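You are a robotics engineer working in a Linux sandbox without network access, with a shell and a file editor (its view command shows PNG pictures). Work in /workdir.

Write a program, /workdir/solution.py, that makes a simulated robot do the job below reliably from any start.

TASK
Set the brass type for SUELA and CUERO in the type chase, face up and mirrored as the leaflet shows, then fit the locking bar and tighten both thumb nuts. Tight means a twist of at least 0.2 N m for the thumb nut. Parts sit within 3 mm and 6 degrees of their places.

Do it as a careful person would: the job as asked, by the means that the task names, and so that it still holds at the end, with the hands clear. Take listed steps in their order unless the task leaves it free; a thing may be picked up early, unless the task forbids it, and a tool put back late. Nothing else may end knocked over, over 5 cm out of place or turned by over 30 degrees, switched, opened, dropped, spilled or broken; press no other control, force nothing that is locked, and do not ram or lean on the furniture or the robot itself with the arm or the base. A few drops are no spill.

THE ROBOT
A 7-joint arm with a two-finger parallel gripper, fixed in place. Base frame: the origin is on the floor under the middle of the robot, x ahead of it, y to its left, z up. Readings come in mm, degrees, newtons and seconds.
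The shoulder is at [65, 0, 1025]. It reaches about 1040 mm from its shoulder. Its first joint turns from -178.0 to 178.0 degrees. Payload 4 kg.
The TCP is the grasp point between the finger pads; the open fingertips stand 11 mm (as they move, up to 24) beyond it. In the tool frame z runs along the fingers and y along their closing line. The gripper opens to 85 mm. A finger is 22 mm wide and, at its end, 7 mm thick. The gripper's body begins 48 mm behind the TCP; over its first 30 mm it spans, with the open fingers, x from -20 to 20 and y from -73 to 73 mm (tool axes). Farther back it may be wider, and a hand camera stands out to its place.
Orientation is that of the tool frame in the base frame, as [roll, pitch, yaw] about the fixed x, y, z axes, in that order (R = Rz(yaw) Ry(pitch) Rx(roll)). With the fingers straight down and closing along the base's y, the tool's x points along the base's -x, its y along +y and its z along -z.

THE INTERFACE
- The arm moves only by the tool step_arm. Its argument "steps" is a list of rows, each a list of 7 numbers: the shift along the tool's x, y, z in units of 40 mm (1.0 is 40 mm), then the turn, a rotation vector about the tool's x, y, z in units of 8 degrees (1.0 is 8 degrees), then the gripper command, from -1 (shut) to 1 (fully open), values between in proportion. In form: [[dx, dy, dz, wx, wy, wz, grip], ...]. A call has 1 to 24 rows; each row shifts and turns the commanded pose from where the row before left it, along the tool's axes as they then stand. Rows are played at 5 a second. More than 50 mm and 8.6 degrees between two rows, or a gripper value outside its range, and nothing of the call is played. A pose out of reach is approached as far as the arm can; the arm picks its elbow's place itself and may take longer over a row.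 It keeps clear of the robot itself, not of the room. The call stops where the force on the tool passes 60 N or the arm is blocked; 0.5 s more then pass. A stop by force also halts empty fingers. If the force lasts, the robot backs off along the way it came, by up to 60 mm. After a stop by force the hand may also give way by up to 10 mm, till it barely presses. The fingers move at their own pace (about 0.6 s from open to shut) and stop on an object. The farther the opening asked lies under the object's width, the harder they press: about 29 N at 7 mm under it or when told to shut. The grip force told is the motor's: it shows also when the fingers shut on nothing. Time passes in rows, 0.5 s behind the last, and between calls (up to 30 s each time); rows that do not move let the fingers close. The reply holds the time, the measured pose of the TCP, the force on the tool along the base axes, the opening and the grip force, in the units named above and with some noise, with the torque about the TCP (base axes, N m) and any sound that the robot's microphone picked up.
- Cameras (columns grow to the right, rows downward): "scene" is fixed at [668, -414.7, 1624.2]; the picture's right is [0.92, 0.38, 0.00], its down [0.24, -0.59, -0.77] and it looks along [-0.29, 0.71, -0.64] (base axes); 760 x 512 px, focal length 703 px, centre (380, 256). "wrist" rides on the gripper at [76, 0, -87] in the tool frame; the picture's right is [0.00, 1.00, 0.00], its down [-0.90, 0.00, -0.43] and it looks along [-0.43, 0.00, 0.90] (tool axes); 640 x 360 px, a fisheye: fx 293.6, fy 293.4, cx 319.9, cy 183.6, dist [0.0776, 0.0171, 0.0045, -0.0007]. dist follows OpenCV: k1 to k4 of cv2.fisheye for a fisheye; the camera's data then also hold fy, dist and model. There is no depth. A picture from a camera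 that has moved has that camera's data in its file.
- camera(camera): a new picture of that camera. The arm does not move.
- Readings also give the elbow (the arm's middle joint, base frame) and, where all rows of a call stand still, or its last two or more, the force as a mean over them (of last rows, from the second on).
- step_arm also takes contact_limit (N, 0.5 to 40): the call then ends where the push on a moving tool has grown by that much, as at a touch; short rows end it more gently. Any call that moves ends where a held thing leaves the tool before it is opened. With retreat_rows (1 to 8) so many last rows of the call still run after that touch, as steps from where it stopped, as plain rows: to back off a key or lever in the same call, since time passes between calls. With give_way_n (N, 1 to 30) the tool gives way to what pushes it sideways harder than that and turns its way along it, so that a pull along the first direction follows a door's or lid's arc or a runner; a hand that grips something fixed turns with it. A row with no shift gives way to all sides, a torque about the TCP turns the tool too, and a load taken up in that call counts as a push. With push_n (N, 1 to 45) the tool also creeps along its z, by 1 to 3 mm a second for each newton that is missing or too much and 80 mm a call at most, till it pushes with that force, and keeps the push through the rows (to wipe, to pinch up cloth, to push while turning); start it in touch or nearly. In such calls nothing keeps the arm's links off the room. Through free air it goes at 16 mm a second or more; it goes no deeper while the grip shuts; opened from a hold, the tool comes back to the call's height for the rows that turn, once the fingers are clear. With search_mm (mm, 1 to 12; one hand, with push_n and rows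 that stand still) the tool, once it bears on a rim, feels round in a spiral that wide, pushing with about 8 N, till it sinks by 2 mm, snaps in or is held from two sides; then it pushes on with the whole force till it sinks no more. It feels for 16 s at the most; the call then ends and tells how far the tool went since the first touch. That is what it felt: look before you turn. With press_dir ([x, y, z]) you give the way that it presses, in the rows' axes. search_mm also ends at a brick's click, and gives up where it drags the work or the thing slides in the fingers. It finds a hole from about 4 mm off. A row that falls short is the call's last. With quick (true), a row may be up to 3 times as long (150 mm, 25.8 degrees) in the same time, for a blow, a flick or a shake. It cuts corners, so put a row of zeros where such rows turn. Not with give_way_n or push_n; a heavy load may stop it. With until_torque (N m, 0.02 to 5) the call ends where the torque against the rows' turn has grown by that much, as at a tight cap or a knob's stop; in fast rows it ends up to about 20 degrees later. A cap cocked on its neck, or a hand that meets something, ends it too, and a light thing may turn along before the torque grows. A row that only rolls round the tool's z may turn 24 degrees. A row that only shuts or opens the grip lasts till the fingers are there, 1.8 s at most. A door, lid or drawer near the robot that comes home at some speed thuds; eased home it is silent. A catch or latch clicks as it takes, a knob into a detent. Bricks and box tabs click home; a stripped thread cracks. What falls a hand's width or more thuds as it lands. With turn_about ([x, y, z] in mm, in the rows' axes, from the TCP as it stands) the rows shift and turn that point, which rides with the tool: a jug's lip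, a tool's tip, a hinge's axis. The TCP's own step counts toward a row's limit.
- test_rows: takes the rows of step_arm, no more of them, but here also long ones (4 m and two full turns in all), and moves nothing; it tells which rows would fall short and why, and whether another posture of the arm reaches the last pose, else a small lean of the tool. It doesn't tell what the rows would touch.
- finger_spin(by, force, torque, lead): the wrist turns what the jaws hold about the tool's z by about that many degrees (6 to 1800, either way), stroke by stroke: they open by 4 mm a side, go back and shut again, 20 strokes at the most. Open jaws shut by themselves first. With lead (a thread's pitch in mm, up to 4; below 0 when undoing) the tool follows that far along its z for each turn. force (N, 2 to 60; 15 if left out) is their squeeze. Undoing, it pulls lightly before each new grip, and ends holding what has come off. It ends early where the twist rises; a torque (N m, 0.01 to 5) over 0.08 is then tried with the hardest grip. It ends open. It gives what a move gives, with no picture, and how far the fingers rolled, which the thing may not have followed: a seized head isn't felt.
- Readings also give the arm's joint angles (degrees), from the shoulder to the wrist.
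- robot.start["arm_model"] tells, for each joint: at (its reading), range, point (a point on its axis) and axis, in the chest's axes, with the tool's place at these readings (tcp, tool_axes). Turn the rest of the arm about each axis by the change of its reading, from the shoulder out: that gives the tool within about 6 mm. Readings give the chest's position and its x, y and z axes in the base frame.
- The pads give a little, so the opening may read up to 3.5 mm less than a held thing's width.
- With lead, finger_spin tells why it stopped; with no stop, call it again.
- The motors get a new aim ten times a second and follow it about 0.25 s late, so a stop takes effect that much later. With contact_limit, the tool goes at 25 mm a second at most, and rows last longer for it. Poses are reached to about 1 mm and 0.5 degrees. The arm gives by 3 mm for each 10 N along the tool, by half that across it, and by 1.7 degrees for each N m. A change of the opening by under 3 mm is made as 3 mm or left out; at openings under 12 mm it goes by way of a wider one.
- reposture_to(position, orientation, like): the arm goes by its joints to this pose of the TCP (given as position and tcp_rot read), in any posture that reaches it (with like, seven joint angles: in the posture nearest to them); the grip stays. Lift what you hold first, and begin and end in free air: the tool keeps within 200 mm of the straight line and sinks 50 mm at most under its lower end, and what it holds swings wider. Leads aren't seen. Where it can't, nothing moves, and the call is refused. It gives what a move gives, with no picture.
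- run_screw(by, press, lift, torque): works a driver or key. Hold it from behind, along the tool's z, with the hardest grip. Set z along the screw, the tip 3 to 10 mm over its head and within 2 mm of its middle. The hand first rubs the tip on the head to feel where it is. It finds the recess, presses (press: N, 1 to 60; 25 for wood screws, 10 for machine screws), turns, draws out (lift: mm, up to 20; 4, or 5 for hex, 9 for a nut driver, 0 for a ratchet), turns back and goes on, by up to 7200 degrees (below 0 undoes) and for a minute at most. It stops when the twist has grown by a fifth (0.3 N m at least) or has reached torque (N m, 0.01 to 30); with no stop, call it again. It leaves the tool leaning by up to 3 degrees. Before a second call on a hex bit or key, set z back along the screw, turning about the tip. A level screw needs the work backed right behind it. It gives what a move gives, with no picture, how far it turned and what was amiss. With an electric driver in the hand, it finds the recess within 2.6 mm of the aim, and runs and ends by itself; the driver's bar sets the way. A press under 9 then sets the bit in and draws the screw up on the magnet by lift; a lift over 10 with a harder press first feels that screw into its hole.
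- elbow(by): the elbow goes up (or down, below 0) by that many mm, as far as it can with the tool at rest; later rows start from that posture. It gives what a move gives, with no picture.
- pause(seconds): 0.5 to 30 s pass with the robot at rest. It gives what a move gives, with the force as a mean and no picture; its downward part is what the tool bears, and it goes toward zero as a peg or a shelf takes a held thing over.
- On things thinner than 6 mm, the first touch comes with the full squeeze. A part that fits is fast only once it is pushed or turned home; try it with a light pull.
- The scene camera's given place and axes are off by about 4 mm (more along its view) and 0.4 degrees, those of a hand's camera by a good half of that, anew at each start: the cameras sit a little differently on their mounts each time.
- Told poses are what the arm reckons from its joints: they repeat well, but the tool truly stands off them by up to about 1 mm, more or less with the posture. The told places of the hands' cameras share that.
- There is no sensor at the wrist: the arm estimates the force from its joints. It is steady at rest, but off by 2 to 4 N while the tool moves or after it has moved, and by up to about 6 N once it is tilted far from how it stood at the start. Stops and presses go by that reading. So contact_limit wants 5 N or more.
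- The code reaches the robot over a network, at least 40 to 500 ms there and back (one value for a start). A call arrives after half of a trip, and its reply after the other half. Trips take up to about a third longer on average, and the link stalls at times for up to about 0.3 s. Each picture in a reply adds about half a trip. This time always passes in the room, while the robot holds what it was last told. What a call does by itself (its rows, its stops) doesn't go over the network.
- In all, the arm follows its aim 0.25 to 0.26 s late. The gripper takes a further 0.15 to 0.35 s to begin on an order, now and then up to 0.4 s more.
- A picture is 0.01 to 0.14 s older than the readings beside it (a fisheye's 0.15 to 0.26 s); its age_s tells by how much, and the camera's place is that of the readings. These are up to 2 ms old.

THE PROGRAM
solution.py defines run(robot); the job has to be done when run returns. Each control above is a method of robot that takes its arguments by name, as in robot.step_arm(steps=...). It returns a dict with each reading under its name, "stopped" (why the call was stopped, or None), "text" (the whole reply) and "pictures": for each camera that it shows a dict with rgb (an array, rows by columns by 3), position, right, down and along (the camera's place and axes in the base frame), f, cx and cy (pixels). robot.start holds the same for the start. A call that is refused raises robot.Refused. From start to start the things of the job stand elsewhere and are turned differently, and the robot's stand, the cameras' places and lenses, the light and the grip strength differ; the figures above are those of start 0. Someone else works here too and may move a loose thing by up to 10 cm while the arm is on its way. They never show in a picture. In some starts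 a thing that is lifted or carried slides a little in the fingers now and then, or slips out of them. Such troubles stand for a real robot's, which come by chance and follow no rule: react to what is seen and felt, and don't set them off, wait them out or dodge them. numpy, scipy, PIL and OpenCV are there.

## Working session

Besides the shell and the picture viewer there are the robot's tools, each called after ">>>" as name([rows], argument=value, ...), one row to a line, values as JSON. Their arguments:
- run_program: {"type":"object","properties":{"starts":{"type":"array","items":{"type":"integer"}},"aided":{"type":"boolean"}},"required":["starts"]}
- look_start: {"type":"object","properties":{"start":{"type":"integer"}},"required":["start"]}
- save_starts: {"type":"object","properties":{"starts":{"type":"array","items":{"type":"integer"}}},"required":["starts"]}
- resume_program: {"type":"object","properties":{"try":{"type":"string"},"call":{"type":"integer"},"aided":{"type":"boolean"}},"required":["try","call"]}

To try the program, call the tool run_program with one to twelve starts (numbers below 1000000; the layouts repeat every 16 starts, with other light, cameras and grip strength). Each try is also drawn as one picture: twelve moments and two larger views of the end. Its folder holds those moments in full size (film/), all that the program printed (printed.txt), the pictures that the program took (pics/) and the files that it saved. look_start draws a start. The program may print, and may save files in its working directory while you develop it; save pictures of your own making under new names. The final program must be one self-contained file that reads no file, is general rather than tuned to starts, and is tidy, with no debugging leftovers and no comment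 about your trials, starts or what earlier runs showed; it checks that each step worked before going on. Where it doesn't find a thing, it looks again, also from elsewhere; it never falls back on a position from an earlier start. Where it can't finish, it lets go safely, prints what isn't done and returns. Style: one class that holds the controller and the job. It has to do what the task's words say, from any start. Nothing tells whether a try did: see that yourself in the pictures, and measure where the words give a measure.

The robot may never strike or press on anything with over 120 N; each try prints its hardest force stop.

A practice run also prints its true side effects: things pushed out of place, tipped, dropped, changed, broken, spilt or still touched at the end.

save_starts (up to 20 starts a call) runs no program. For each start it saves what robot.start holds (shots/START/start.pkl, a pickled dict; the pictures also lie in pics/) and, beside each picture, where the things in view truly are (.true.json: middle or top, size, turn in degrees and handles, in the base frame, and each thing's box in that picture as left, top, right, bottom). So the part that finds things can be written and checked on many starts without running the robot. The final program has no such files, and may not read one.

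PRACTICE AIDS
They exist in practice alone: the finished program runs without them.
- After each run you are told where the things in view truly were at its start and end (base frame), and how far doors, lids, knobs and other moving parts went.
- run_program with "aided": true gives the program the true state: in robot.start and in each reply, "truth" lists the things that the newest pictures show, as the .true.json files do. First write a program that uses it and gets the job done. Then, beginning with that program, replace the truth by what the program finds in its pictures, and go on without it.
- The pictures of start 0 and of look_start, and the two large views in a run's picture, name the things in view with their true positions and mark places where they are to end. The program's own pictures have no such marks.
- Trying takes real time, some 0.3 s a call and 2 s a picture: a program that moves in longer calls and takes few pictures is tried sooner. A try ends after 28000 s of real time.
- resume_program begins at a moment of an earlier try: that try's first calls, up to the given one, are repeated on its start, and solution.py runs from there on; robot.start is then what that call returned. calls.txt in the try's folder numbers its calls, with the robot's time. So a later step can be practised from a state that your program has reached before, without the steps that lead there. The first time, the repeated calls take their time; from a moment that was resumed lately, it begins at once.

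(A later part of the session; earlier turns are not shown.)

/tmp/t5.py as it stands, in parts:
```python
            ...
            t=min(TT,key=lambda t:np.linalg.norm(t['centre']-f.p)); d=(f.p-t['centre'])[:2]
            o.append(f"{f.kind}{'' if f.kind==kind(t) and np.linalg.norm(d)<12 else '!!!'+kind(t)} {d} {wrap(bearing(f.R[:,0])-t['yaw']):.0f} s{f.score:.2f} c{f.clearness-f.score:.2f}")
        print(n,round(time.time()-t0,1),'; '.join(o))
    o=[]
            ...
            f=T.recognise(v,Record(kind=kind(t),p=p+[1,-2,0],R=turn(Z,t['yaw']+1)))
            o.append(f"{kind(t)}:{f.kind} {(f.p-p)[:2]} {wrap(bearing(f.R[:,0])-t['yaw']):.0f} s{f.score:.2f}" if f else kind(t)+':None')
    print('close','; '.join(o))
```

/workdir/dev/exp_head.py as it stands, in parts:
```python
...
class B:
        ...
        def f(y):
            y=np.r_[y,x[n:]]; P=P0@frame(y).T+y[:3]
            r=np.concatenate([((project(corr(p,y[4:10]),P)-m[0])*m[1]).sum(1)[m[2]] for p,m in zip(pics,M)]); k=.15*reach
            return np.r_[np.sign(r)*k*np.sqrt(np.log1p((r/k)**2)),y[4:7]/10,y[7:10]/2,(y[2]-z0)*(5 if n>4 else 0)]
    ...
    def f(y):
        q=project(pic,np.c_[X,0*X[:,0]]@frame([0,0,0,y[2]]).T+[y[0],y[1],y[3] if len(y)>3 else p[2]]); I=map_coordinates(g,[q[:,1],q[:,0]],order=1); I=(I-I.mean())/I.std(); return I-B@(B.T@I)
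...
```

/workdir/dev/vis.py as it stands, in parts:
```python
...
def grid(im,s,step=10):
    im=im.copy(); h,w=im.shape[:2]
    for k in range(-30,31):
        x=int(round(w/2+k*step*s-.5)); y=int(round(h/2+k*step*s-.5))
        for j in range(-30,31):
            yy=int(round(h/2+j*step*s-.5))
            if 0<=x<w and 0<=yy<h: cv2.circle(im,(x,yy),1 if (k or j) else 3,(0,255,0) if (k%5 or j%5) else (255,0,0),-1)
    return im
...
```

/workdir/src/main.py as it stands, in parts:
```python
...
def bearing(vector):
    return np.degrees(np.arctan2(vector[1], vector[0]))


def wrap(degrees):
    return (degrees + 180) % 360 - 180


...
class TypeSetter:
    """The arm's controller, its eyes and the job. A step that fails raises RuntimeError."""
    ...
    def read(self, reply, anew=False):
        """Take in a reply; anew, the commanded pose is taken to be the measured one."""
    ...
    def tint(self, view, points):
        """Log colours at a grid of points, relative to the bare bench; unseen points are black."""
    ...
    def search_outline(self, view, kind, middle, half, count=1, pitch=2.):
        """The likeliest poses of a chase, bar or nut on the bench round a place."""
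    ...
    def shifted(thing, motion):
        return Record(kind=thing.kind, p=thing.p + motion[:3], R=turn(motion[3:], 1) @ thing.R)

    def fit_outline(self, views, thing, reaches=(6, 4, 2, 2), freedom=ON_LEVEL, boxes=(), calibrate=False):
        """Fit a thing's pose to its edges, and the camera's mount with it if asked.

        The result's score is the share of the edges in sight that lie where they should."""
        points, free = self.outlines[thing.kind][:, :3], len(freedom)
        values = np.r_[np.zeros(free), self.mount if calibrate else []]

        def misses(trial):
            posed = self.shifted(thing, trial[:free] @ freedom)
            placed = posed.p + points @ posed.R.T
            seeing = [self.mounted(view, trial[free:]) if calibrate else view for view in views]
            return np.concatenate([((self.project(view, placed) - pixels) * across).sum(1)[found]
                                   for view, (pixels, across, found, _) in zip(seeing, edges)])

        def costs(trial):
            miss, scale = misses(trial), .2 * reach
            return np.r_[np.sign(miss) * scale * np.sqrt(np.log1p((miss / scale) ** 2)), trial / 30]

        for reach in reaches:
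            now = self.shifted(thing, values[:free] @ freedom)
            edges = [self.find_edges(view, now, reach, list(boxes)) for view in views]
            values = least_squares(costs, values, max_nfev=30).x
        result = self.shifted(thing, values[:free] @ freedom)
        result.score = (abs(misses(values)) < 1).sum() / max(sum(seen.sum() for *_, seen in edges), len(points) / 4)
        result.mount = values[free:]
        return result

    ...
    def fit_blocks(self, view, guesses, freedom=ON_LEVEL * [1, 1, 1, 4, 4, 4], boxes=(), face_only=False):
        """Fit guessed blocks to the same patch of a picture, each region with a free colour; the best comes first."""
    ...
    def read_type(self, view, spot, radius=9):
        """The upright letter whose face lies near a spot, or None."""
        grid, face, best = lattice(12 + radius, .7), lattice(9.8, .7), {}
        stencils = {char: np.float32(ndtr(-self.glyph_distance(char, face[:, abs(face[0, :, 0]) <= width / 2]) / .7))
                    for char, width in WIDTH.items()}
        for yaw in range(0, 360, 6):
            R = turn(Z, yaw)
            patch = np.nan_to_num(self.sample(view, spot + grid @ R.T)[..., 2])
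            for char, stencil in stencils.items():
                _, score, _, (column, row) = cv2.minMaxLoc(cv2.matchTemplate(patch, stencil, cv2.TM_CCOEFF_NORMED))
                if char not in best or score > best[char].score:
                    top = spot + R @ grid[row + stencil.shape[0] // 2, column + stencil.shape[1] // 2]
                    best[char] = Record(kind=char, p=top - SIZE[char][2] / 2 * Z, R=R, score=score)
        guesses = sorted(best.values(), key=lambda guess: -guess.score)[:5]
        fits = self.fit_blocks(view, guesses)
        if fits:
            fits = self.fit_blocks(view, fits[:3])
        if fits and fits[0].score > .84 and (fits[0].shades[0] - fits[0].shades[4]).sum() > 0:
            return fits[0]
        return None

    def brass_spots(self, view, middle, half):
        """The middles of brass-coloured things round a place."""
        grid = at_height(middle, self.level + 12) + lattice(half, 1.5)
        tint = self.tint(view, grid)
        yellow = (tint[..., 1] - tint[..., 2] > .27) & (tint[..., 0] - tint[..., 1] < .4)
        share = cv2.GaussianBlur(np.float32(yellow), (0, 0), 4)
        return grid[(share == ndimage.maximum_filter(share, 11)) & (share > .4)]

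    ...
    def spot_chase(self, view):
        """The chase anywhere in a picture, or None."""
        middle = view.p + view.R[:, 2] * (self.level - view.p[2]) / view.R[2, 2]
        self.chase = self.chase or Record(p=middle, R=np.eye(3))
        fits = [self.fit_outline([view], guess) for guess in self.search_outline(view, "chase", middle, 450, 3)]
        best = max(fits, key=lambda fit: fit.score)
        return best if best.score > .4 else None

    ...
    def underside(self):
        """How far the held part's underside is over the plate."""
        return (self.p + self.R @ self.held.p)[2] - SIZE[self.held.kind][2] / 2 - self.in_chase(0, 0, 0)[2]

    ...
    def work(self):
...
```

View /workdir/dev/v.png

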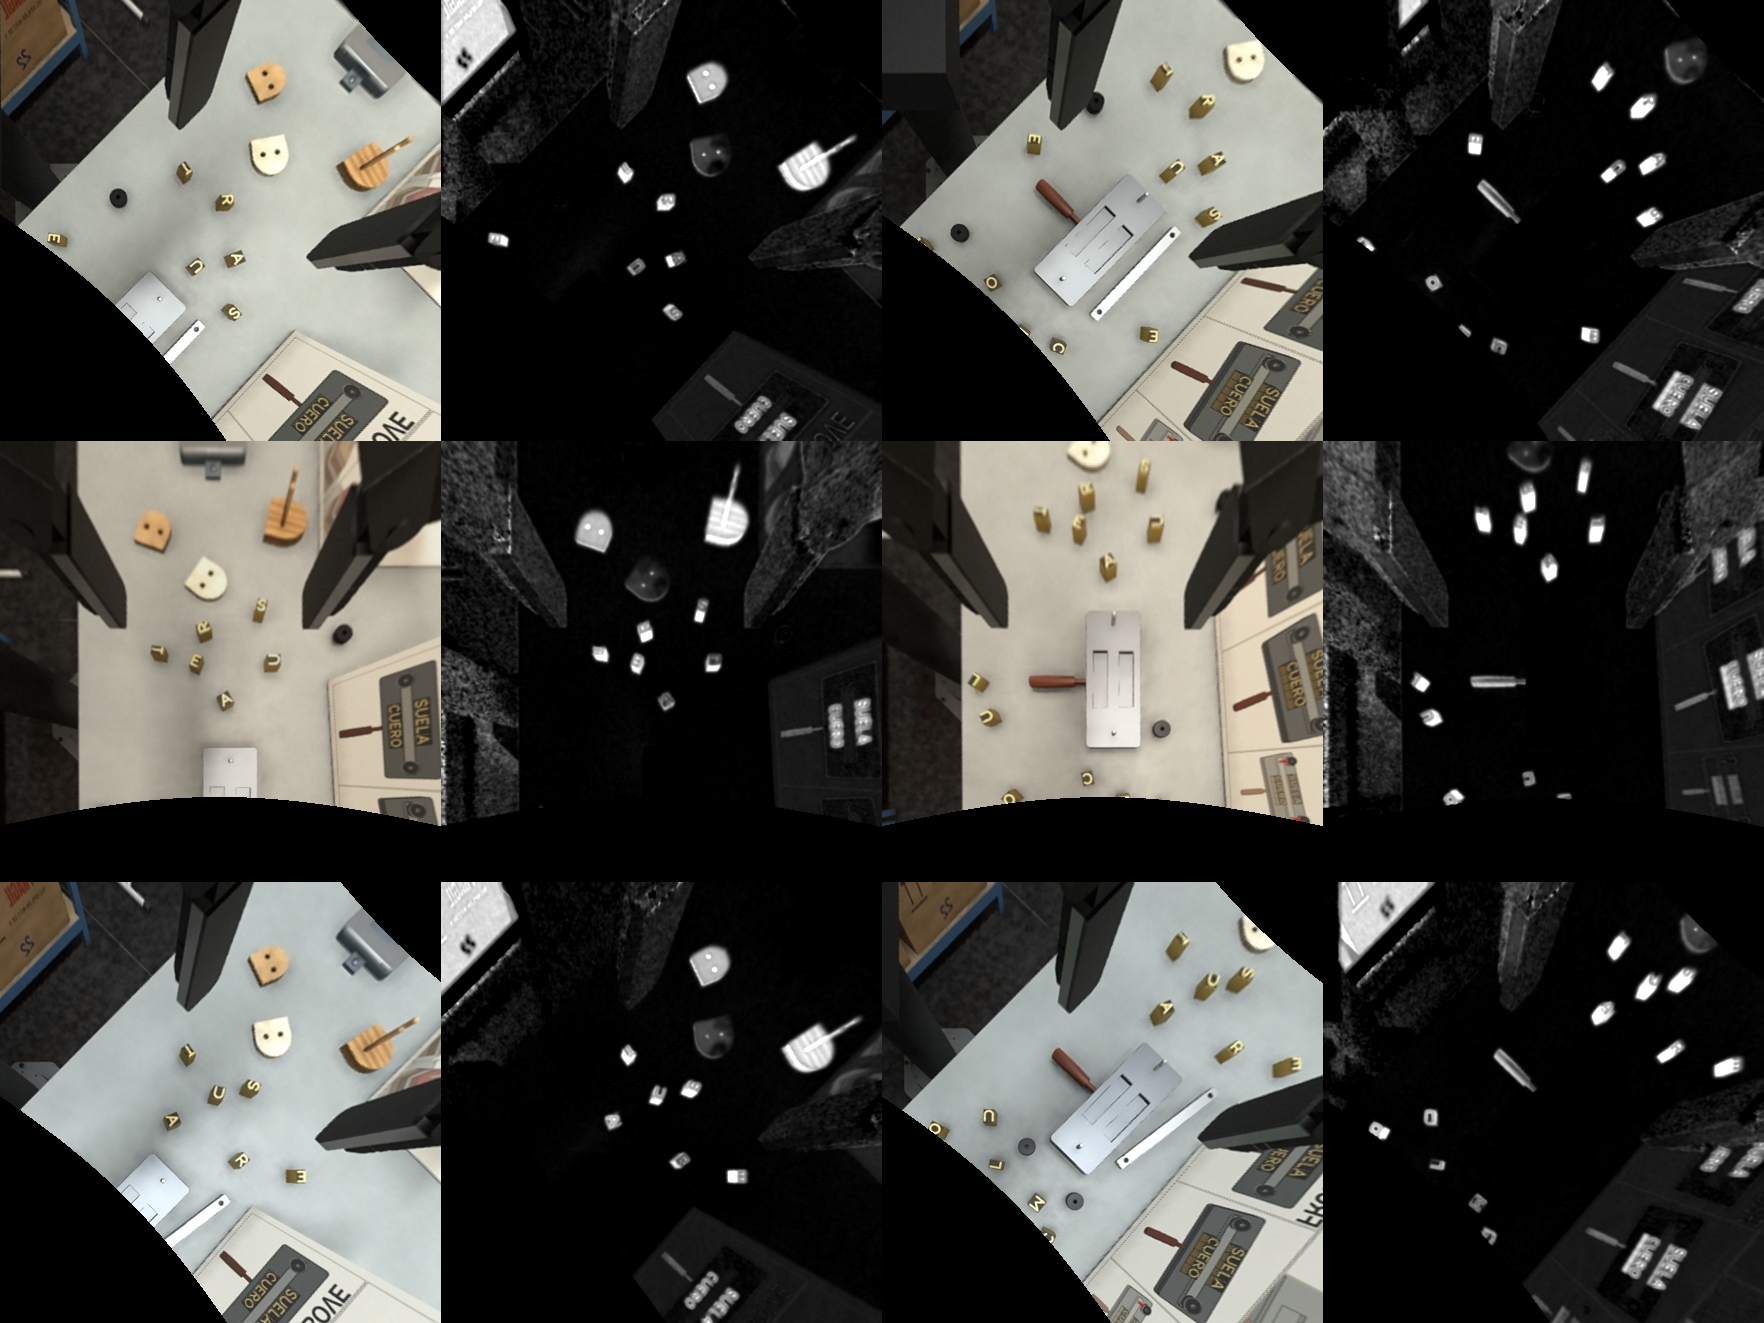

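View /workdir/dev/v2.png

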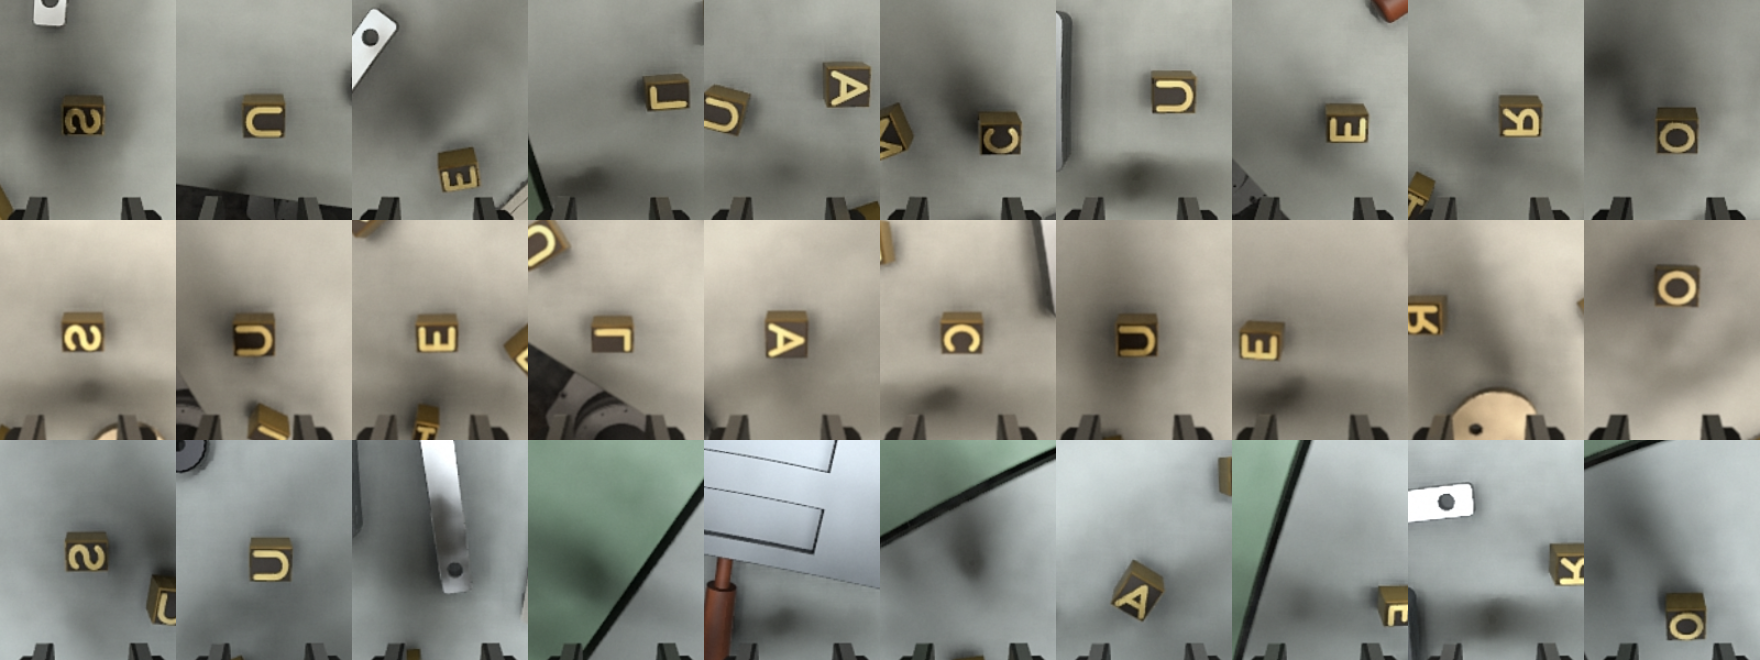

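```bash
cd /workdir; python - <<'E'
s=open('src/main.py').read()
s=s.replace("""        yellow = (tint[..., 1] - tint[..., 2] > .27) & (tint[..., 0] - tint[..., 1] < .4)
        share = cv2.GaussianBlur(np.float32(yellow), (0, 0), 4)
        return grid[(share == ndimage.maximum_filter(share, 11)) & (share > .4)]""","""        yellow = np.clip(tint[..., 1] - tint[..., 2], 0, .4) * (tint[..., 0] - tint[..., 1] < .4) * (tint[..., 0] > -1.7)
        yellow = cv2.GaussianBlur(np.float32(yellow), (0, 0), 4)
        return grid[(yellow == ndimage.maximum_filter(yellow, 11)) & (yellow > .08)]""")
s=s.replace("""        if fits:
            fits = self.fit_blocks(view, fits[:3])
        if fits and fits[0].score > .84 and (fits[0].shades[0] - fits[0].shades[4]).sum() > 0:
            return fits[0]
        return None
""","""        fits = fits and self.fit_blocks(view, fits[:3])
        faces = fits and self.fit_blocks(view, fits[:1], face_only=True)
        if not faces or faces[0].score < .0 or (faces[0].shades[0] - faces[0].shades[4]).sum() < 0:
            return None
        fits[0].face=faces[0].score; fits[0].d=np.linalg.norm(faces[0].p-fits[0].p); fits[0].second=fits[1].kind+str(round(fits[1].score,2))
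        return fits[0]
""")
s=s.replace("len(points) / 4)","len(points) / 3)")
s=s.replace("""        fits = [self.fit_outline([view], guess) for guess in self.search_outline(view, "chase", middle, 450, 3)]
        best = max(fits, key=lambda fit: fit.score)
        return best if best.score > .4 else None""","""        fit = self.fit_outline([view], self.search_outline(view, "chase", middle, 450)[0], (6, 4, 3, 2))
        return fit if fit.score > .35 else None""")
open('src/main.py','w').write(s)
s=open('/tmp/t5.py').read()
s=s.replace("s{f.score:.2f} c{","s{f.score:.2f} f{getattr(f,'face',0):.2f} d{getattr(f,'d',0):.1f} {getattr(f,'second','')} c{").replace("""s{f.score:.2f}" if f""","""s{f.score:.2f} f{getattr(f,'face',0):.2f} d{getattr(f,'d',0):.1f} {getattr(f,'second','')}" if f""").replace("'; '.join","'\\n   '.join")
open('/tmp/t5.py','w').write(s)
E
python /tmp/t5.py | grep -v -E "^   (nut|bar)"
```

```text
006_start1 [390.4 477.6 761.4 -45.3   2.4   3.2  -3.8  -0.1  -0.4   0.   10.6  19.1  40.5  42.    6.    0.3]
sv0 2.8 T!!!R [ 62.7 -70.5] 16 s0.36 f0.63 d0.6 M0.19 c0.75
   M!!!R [ 40.4 -66.7] 8 s0.29 f0.53 d3.1 R0.27 c0.77
   T [-3.4 -1.6] -0 s0.95 f0.96 d0.2 L0.73 c0.85
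   R [-2.9 -1.8] -1 s0.95 f0.95 d0.3 E0.62 c0.87
   E [-3.9 -0.8] 0 s0.94 f0.95 d0.1 S0.71 c0.89
   A [-3.  -1.2] -0 s0.95 f0.95 d0.3 S0.56 c0.91
   U [-2.4 -1.4] -0 s0.94 f0.91 d0.2 O0.71 c0.97
   S [-3.1 -1.4] 179 s0.94 f0.96 d0.3 E0.69 c0.93
sv1 3.1 R!!!R [ 51.8 -83.3] -175 s0.52 f0.75 d6.3 M0.47 c0.95
   T [-3.2  0.4] -1 s0.90 f0.94 d0.2 U0.45 c0.96
   L!!!A [239.8 -79.4] -40 s0.52 f0.80 d1.6 U0.51 c0.78
   R [-2.7 -0.1] 0 s0.91 f0.94 d0.0 S0.41 c1.00
   U!!!A [237.3 -71.1] -44 s0.55 f0.65 d0.8 T0.51 c0.79
sv2 2.9 E [-3.8 -2.9] 1 s0.95 f0.96 d0.1 C0.78 c0.81
   A [-2.4 -2.8] 90 s0.77 f0.64 d0.8 C0.69 c0.67
   C!!!U [-2.6 -2.7] -89 s0.80 f0.70 d1.6 U0.79 c0.74
   S [-2.7 -2.7] 179 s0.93 f0.92 d0.5 T0.81 c0.73
   O [-1.8 -0.8] 180 s0.92 f0.93 d0.1 C0.7 c0.98
   E [-1.8 -1.4] 1 s0.96 f0.96 d0.4 S0.82 c0.85
   C [-1.7 -1.6] 0 s0.94 f0.94 d0.1 O0.79 c0.96
close S:S [-2.2 -0. ] 180 s0.78 f0.81 d0.1 E0.53
   U:U [-1.1 -0.5] 0 s0.93 f0.97 d0.0 O0.63
   E:E [-1.4  0.2] -1 s0.85 f0.91 d0.2 M0.43
   L:L [-1.5 -0.8] -0 s0.86 f0.94 d0.1 U0.73
   A:A [-1.9  0.5] -1 s0.91 f0.96 d0.1 M0.42
   C:C [-1.8 -0.6] 0 s0.84 f0.88 d0.1 S0.68
   U:U [-1.4  0.3] 0 s0.91 f0.95 d0.0 L0.68
   E:E [-2.1 -0. ] 0 s0.93 f0.95 d0.1 S0.67
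   R:R [-2.1  0.2] 0 s0.91 f0.94 d0.1 T0.39
   O:O [-1.4 -0. ] 0 s0.93 f0.93 d0.1 C0.77
006_start8 [615.6 308.2 763.2 -90.    3.    4.   -6.9  -0.5   0.1   0.2  10.5  19.   40.5  41.8   6.    0.3]
sv0 3.3 A!!!R [-13.5 -68.6] 52 s0.40 f0.68 d1.9 M0.37 c0.75
   R [ 0.2 -2.9] 1 s0.97 f0.94 d0.2 T0.9 c0.84
   T [-0.4 -2.6] -0 s0.95 f0.95 d0.5 E0.84 c0.85
   E [ 0.3 -2.4] -0 s0.97 f0.96 d0.1 L0.81 c0.89
   U [ 0.5 -2.9] 1 s0.97 f0.97 d0.1 L0.91 c0.87
   A [ 0.  -2.4] -1 s0.95 f0.96 d0.2 M0.54 c0.95
sv1 3.4 L!!!nut [ -14.5 -164.3] 63 s0.64 f0.85 d2.3 U0.62 c0.78
   U!!!nut [ -10.  -153.7] 56 s0.63 f0.70 d3.1 T0.59 c0.79
   M!!!R [ -5.4 -66.2] 150 s0.57 f0.35 d0.2 E0.51 c0.96
   S [ 0.5 -2.5] -179 s0.95 f0.96 d0.1 E0.72 c0.97
   R [ 0.5 -1.8] 0 s0.94 f0.95 d0.1 E0.43 c1.00
   T [-0.1 -2.2] -0 s0.92 f0.97 d0.3 U0.49 c0.96
   U [ 0.4 -2.2] -0 s0.94 f0.96 d0.1 O0.73 c0.96
   E [ 0.4 -1.5] 0 s0.96 f0.97 d0.0 S0.67 c0.99
sv2 3.4 E [-0.2 -4.3] -3 s0.95 f0.88 d0.0 T0.83 c0.65
   A [-0.  -4.2] -91 s0.82 f0.76 d0.7 C0.76 c0.72
   L [-0.4 -2.1] 1 s0.95 f0.96 d0.3 U0.9 c0.81
   U [-0.5 -2.1] 1 s0.96 f0.97 d0.3 L0.87 c0.86
   C [ 0.8 -1.8] 0 s0.96 f0.97 d0.1 O0.77 c1.00
   O [ 0.1 -1.3] 94 s0.86 f0.85 d0.0 U0.78 c0.91
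close S:S [ 0.3 -1.7] 0 s0.94 f0.97 d0.1 C0.48
   U:U [ 0.4 -1.5] 1 s0.91 f0.92 d0.1 L0.79
   E:E [ 0.6 -1.6] 1 s0.93 f0.97 d0.1 S0.56
   L:L [ 0.6 -1.6] -0 s0.95 f0.98 d0.1 U0.78
   A:A [ 0.2 -1.8] -1 s0.96 f0.98 d0.0 M0.58
   C:C [ 0.5 -1.5] -1 s0.94 f0.97 d0.0 O0.72
   U:U [ 0.7 -2.2] 1 s0.90 f0.91 d0.1 L0.8
   E:E [ 0.6 -1.5] -0 s0.93 f0.98 d0.2 S0.65
   R:R [ 0.9 -1.3] 0 s0.93 f0.96 d0.1 S0.47
   O:O [ 1.  -1.3] -0 s0.94 f0.97 d0.1 C0.72
006_start14 [534.  408.3 755.  -45.2  -1.5  -2.6   2.   -0.2   0.    0.3  10.6  19.1  40.7  42.    6.    0.3]
sv0 2.9 U!!!S [ 15.3 -66.3] -69 s0.37 f0.38 d1.1 R0.36 c0.77
   T [0.1 1.3] -0 s0.95 f0.96 d0.3 E0.77 c0.85
   S [0.8 1.2] 0 s0.96 f0.96 d0.5 C0.81 c0.84
   U [0.6 0.9] 1 s0.97 f0.97 d0.1 O0.82 c0.89
   A [-0.1  2.1] 0 s0.94 f0.94 d0.1 M0.5 c0.96
   R [1.1 1.7] 1 s0.95 f0.94 d0.3 S0.72 c0.91
   E [1.9 1.3] -0 s0.96 f0.96 d0.2 S0.85 c0.81
sv1 3.3 U!!!S [ 18.9 -72.8] -46 s0.52 f0.39 d0.7 A0.51 c0.93
   T [0.3 2. ] 0 s0.92 f0.96 d0.2 C0.32 c0.96
   S [0.7 1.9] 1 s0.95 f0.97 d0.1 E0.51 c0.98
   U [0.6 1.6] 0 s0.95 f0.96 d0.1 L0.66 c1.00
   R [1.1 2.3] 0 s0.92 f0.95 d0.2 S0.6 c0.96
   E [1.3 1.9] -0 s0.96 f0.96 d0.3 S0.8 c0.88
sv2 2.8 A [-0.3  0.6] 118 s0.76 f0.73 d0.7 C0.71 c0.70
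   T!!!O [-124.5 -128.9] 113 s0.61 f0.81 d1.4 C0.58 c0.68
   U!!!R [2.1 0.1] -176 s0.86 f0.57 d3.6 E0.8 c0.66
   U [0.1 3. ] -0 s0.95 f0.95 d0.1 O0.73 c0.95
   O [0.1 2.7] -180 s0.94 f0.94 d0.0 C0.78 c0.90
   L [0.8 2.5] -0 s0.92 f0.95 d0.1 U0.75 c0.99
   M [0.8 1.9] 0 s0.92 f0.94 d0.1 E0.45 c0.99
   E!!!C [1.2 1.4] -178 s0.65 f0.37 d0.5 T0.65 c0.95
close S:S [0.3 1.5] -180 s0.91 f0.95 d0.1 E0.55
   U:U [-0.2  2.4] -1 s0.93 f0.95 d0.0 O0.64
   E:None
   L:None
   A:A [-0.   0.8] 0 s0.92 f0.96 d0.2 S0.55
   C:C [0.3 1.4] -1 s0.91 f0.96 d0.3 O0.86
   U:U [0.5 1.2] 0 s0.93 f0.95 d0.1 O0.67
   E:E [-0.5  1.7] 0 s0.90 f0.95 d0.1 S0.65
   R:R [0.5 1.7] 0 s0.90 f0.94 d0.2 T0.43
   O:O [-0.2  1.6] 2 s0.92 f0.96 d0.1 C0.8
```

```bash
cd /workdir; python - <<'E'
s=open('src/main.py').read()
old=s[s.index("        guesses = sorted(best.values(), key=lambda guess: -guess.score)[:5]"):s.index("    def brass_spots")]
new='''        guesses = sorted(best.values(), key=lambda guess: -guess.score)[:5]
        guesses += [self.shifted(best[char], np.r_[0, 0, 0, 0, 0, swing])
                    for char, swing in (("O", 90), ("A", 120), ("A", -120)) if any(g.kind == char for g in guesses)]
        fits = self.fit_blocks(view, guesses)
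        fits = fits and self.fit_blocks(view, fits[:3])
        faces = fits and self.fit_blocks(view, fits[:1], face_only=True)
        if not faces or (faces[0].shades[0] - faces[0].shades[4]).sum() < 0:
            return None
        fits[0].score = (fits[0].score + faces[0].score) / 2
        return fits[0] if fits[0].score > .75 else None

'''
s=s.replace(old,new)
open('src/main.py','w').write(s)
E
cat > dev/tail.py <<'E'


# ---- development only
import pickle as _pk, time as _time
np.set_printoptions(suppress=True, precision=2, linewidth=220)
class _Rec:
    def __init__(s, robot):
        s._r = robot; s.start = robot.start; s.Refused = robot.Refused; s.f = open('calls.pkl', 'wb'); s.n = 0; s.truth = robot.start.get('truth'); s.keep('start', {}, robot.start)
    def keep(s, name, kw, rep):
        r = dict(rep)
        if r.get('pictures'): r['pictures'] = {k: {**v, 'rgb': cv2.imencode('.png', v['rgb'])[1]} for k, v in r['pictures'].items()}
        _pk.dump((name, kw, r), s.f); s.f.flush()
        if r.get('truth'): s.truth = r['truth']
    def __getattr__(s, name):
        def call(**kw):
            rep = getattr(s._r, name)(**kw); s.n += 1; s.keep(name, kw, rep)
            if (rep.get('stopped') and 'as much as was asked' not in rep['stopped']) or 'out of reach' in rep['text'] or name == 'finger_spin' or 'search_mm' in kw or 'sound' in rep['text'] or 'heard' in rep['text']:
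                print(f'   !{s.n} {name}', rep.get('position'), rep.get('opening'), ' | '.join(l for l in rep['text'].split('chest axes')[-1].split('\n')[1:] if l)[:260])
            return rep
        return call
def _kind(t): n = t['name']; return n[7].upper() if 'letter' in n else 'bar' if 'bar' in n else 'nut' if 'nut' in n else None
def _fmt(T, x):
    if isinstance(x, Record) and hasattr(x, 'kind') and hasattr(x, 'R'):
        o = f"{x.kind}{x.p} y{bearing(x.R[:, 0]):.1f}" + (f" s{x.score:.2f}" if hasattr(x, 'score') else '')
        tt = [t for t in getattr(T.robot, 'truth', None) or [] if _kind(t) == x.kind]
        if tt:
            t = min(tt, key=lambda t: np.linalg.norm(x.p - t['centre'])); o += f" (err {np.round(x.p - t['centre'], 1)} {wrap(bearing(x.R[:, 0]) - t.get('yaw', 0)):.0f})"
        return o
    if isinstance(x, Record): return ''
    if isinstance(x, (tuple, list)): return ' '.join(_fmt(T, y) for y in x)
    if isinstance(x, (float, np.floating)): return f'{x:.2f}'
    return str(x)
def _trace(name, after):
    f = getattr(TypeSetter, name)
    def g(T, *a, **k):
        r = f(T, *a, **k); print(f"{getattr(T.robot, 'n', 0)} t{T.reply['t']:.0f} {name}", after(T, a, r)); return r
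    g.__name__ = name; setattr(TypeSetter, name, g)
_trace('find_chase', lambda T, a, r: _fmt(T, T.chase))
_trace('calibrate', lambda T, a, r: f"{_fmt(T, T.chase)} level {T.level:.1f} mount {T.mount}")
_trace('survey', lambda T, a, r: ' '.join(f'{t.kind}{t.score:.2f}' for t in T.loose))
_trace('recognise', lambda T, a, r: _fmt(T, r))
_trace('pick', lambda T, a, r: f"held {T.held.p} final {T.held.final} lean {T.R[:, 2]} open {T.reply['opening']} F {T.reply['finger_force']} J {np.round(T.reply['joint angles'])}")
_trace('park', lambda T, a, r: _fmt(T, T.loose[-1]))
_trace('check_chase', lambda T, a, r: f"{r} {_fmt(T, T.chase)}")
_trace('check_letter', lambda T, a, r: _fmt(T, r))
_trace('lower', lambda T, a, r: f"{_fmt(T, a)} -> {r} at {(T.p + T.R @ T.held.p - T.chase.p) @ T.chase.R} under {T.underside():.1f} F {T.reply['force']}")
_trace('press_on', lambda T, a, r: _fmt(T, r))
_trace('set_letter', lambda T, a, r: f"===== {T.fitted[-1].kind} {T.fitted[-1].p}")
def run(robot):
    TypeSetter(_Rec(robot)).work()
E
cat > dev/build.sh <<'E'
cd /workdir; cat src/main.py dev/tail.py > solution.py; python -c "import ast;ast.parse(open('solution.py').read())"
E
sh dev/build.sh; df -h /workdir | tail -1
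```

```text
/dev/vda        252G  1.6G   80G   2% /
```

>>> run_program(starts=[7], aided=true)

```text
start 7: the program ran to its end; ended at 458 s after 276 calls; force stops 0; side effects: none; picture: runs/009_start7/film.png
truly, at the start (base frame, mm): letter s type middle [367.0, 286.0, 752.0], turned -86.0 degrees; letter u type middle [309.0, 280.0, 752.0], turned -46.0 degrees; letter e type middle [537.0, 264.0, 752.0], turned 121.0 degrees; letter l type middle [253.0, 364.0, 752.0], turned -138.0 degrees; letter a type middle [477.0, 320.0, 752.0], turned -59.0 degrees; letter c type middle [246.0, 588.0, 752.0], turned -151.0 degrees; letter u type middle [653.0, 377.0, 752.0], turned -145.0 degrees; letter e type middle [198.0, 495.0, 752.0], turned -143.0 degrees; letter r type middle [644.0, 310.0, 752.0], turned 39.0 degrees; letter o type middle [181.0, 405.0, 752.0], turned -82.0 degrees; locking bar middle [500.0, 478.0, 744.0], turned 138.0 degrees; thumb nut middle [422.0, 573.0, 747.0], turned 138.0 degrees; thumb nut middle [427.0, 278.0, 747.0], turned -83.0 degrees; type chase middle [362.0, 447.0, 760.0], turned -45.0 degrees; letter m type middle [276.0, 615.0, 752.0], turned -51.0 degrees; letter t type middle [488.0, 233.0, 752.0], turned -35.0 degrees
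truly, at the end (base frame, mm): letter s type middle [369.0, 319.0, 752.0], turned -44.0 degrees; letter u type middle [309.0, 280.0, 752.0], turned -46.0 degrees; letter e type middle [537.0, 264.0, 752.0], turned 121.0 degrees; letter l type middle [253.0, 364.0, 752.0], turned -138.0 degrees; letter a type middle [477.0, 320.0, 752.0], turned -59.0 degrees; letter c type middle [246.0, 588.0, 752.0], turned -151.0 degrees; letter u type middle [653.0, 377.0, 752.0], turned -145.0 degrees; letter e type middle [198.0, 495.0, 752.0], turned -143.0 degrees; letter r type middle [644.0, 310.0, 752.0], turned 39.0 degrees; letter o type middle [181.0, 405.0, 752.0], turned -82.0 degrees; locking bar middle [500.0, 478.0, 744.0], turned 138.0 degrees; thumb nut middle [422.0, 573.0, 747.0], turned 138.0 degrees; thumb nut middle [427.0, 278.0, 747.0], turned -83.0 degrees; letter t type middle [488.0, 233.0, 752.0], turned -35.0 degrees; type chase middle [362.0, 447.0, 761.0], turned -45.0 degrees; heel lift middle [619.0, 206.0, 744.0], turned -10.0 degrees
 751.84] y-44.9 (err [ 0.4  0.5 -0.2] -1)
192 t335 recognise S[368.89 320.65 751.84] y141.4 s0.92 (err [ 0.9  1.7 -0.2] -175)
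195 t341 pick held [ 4.63  0.   24.56] final True lean [-0. -0. -1.] open 19.9 F 21.4 J [ 54.  40.  11. 107. -12.  34. -74.]
197 t343 check_letter -0.02 -0.67 0.56
202 t349 check_chase True chase[392.97 475.29 749.8 ] y-38.8 s0.97
202 t349 check_letter -0.21 -0.18 0.68
205 t356 lower 29.00 19.00 0 -5.50 -> True at [29.04 19.92 21.24] under 0.2 F [1.0, 0.5, 0.3]
208 t360 lower 29.00 19.60 0 -5.50 -> True at [29.04 19.33 21.15] under 0.1 F [-0.4, 1.3, -0.2]
211 t364 lower 29.00 18.40 0 -5.50 -> True at [28.52 18.53 20.95] under -0.1 F [0.6, 1.5, 0.6]
214 t368 lower 28.30 19.00 0 -5.50 -> True at [28.45 19.15 20.94] under -0.1 F [0.6, 1.3, 0.8]
217 t372 lower 29.70 19.00 0 -5.50 -> True at [29.26 19.34 21.11] under 0.1 F [-0.4, 1.3, 1.7]
220 t376 lower 29.00 20.20 0 -5.50 -> True at [29.34 20.18 21.05] under 0.0 F [0.3, 0.4, 1.0]
223 t380 lower 29.00 17.80 0 -5.50 -> True at [28.76 18.03 20.94] under -0.1 F [0.6, 1.6, 0.7]
set_letter: S does not go into its pocket
232 t395 park S[368.44 319.46 751.8 ] y-44.9 (err [-0.6  0.5 -0.2] -1)
235 t397 recognise S[369.67 320.31 751.8 ] y141.2 s0.93 (err [ 0.7  1.3 -0.2] -175)
238 t403 pick held [ 4.95  0.   24.72] final True lean [ 0.01 -0.   -1.  ] open 19.9 F 22.2 J [ 54.  40.  11. 107. -12.  34. -75.]
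240 t405 check_letter -0.39 -0.82 0.54
245 t411 check_chase True chase[393.03 475.38 749.8 ] y-38.8 s0.96
245 t411 check_letter 0.02 0.32 0.67
248 t418 lower 29.00 19.00 0 -5.50 -> True at [29.21 19.04 21.08] under 0.1 F [0.7, 0.9, 0.8]
251 t422 lower 29.00 19.60 0 -5.50 -> True at [28.7  20.31 20.89] under -0.1 F [-0.6, -0.3, 1.5]
254 t426 lower 29.00 18.40 0 -5.50 -> True at [28.61 18.38 20.97] under -0.0 F [-0.4, 1.1, 2.1]
257 t430 lower 28.30 19.00 0 -5.50 -> True at [28.19 18.43 20.87] under -0.1 F [0.5, 1.3, 0.5]
260 t434 lower 29.70 19.00 0 -5.50 -> True at [29.77 18.9  21.09] under 0.1 F [-0.1, 0.5, 1.9]
263 t438 lower 29.00 20.20 0 -5.50 -> True at [28.63 20.21 21.18] under 0.2 F [0.7, -0.1, 1.0]
266 t442 lower 29.00 17.80 0 -5.50 -> True at [29.14 18.3  20.98] under -0.0 F [0.1, 0.4, 1.2]
set_letter: S does not go into its pocket
275 t456 park S[368.44 319.46 751.81] y-44.9 (err [-0.6  0.5 -0.2] -1)
Not done: S of SUELA, U of SUELA, E of SUELA, L of SUELA, A of SUELA, C of CUERO, U of CUERO, E of CUERO, R of CUERO, O of CUERO, the locking bar, the first thumb nut, the second thumb nut
```

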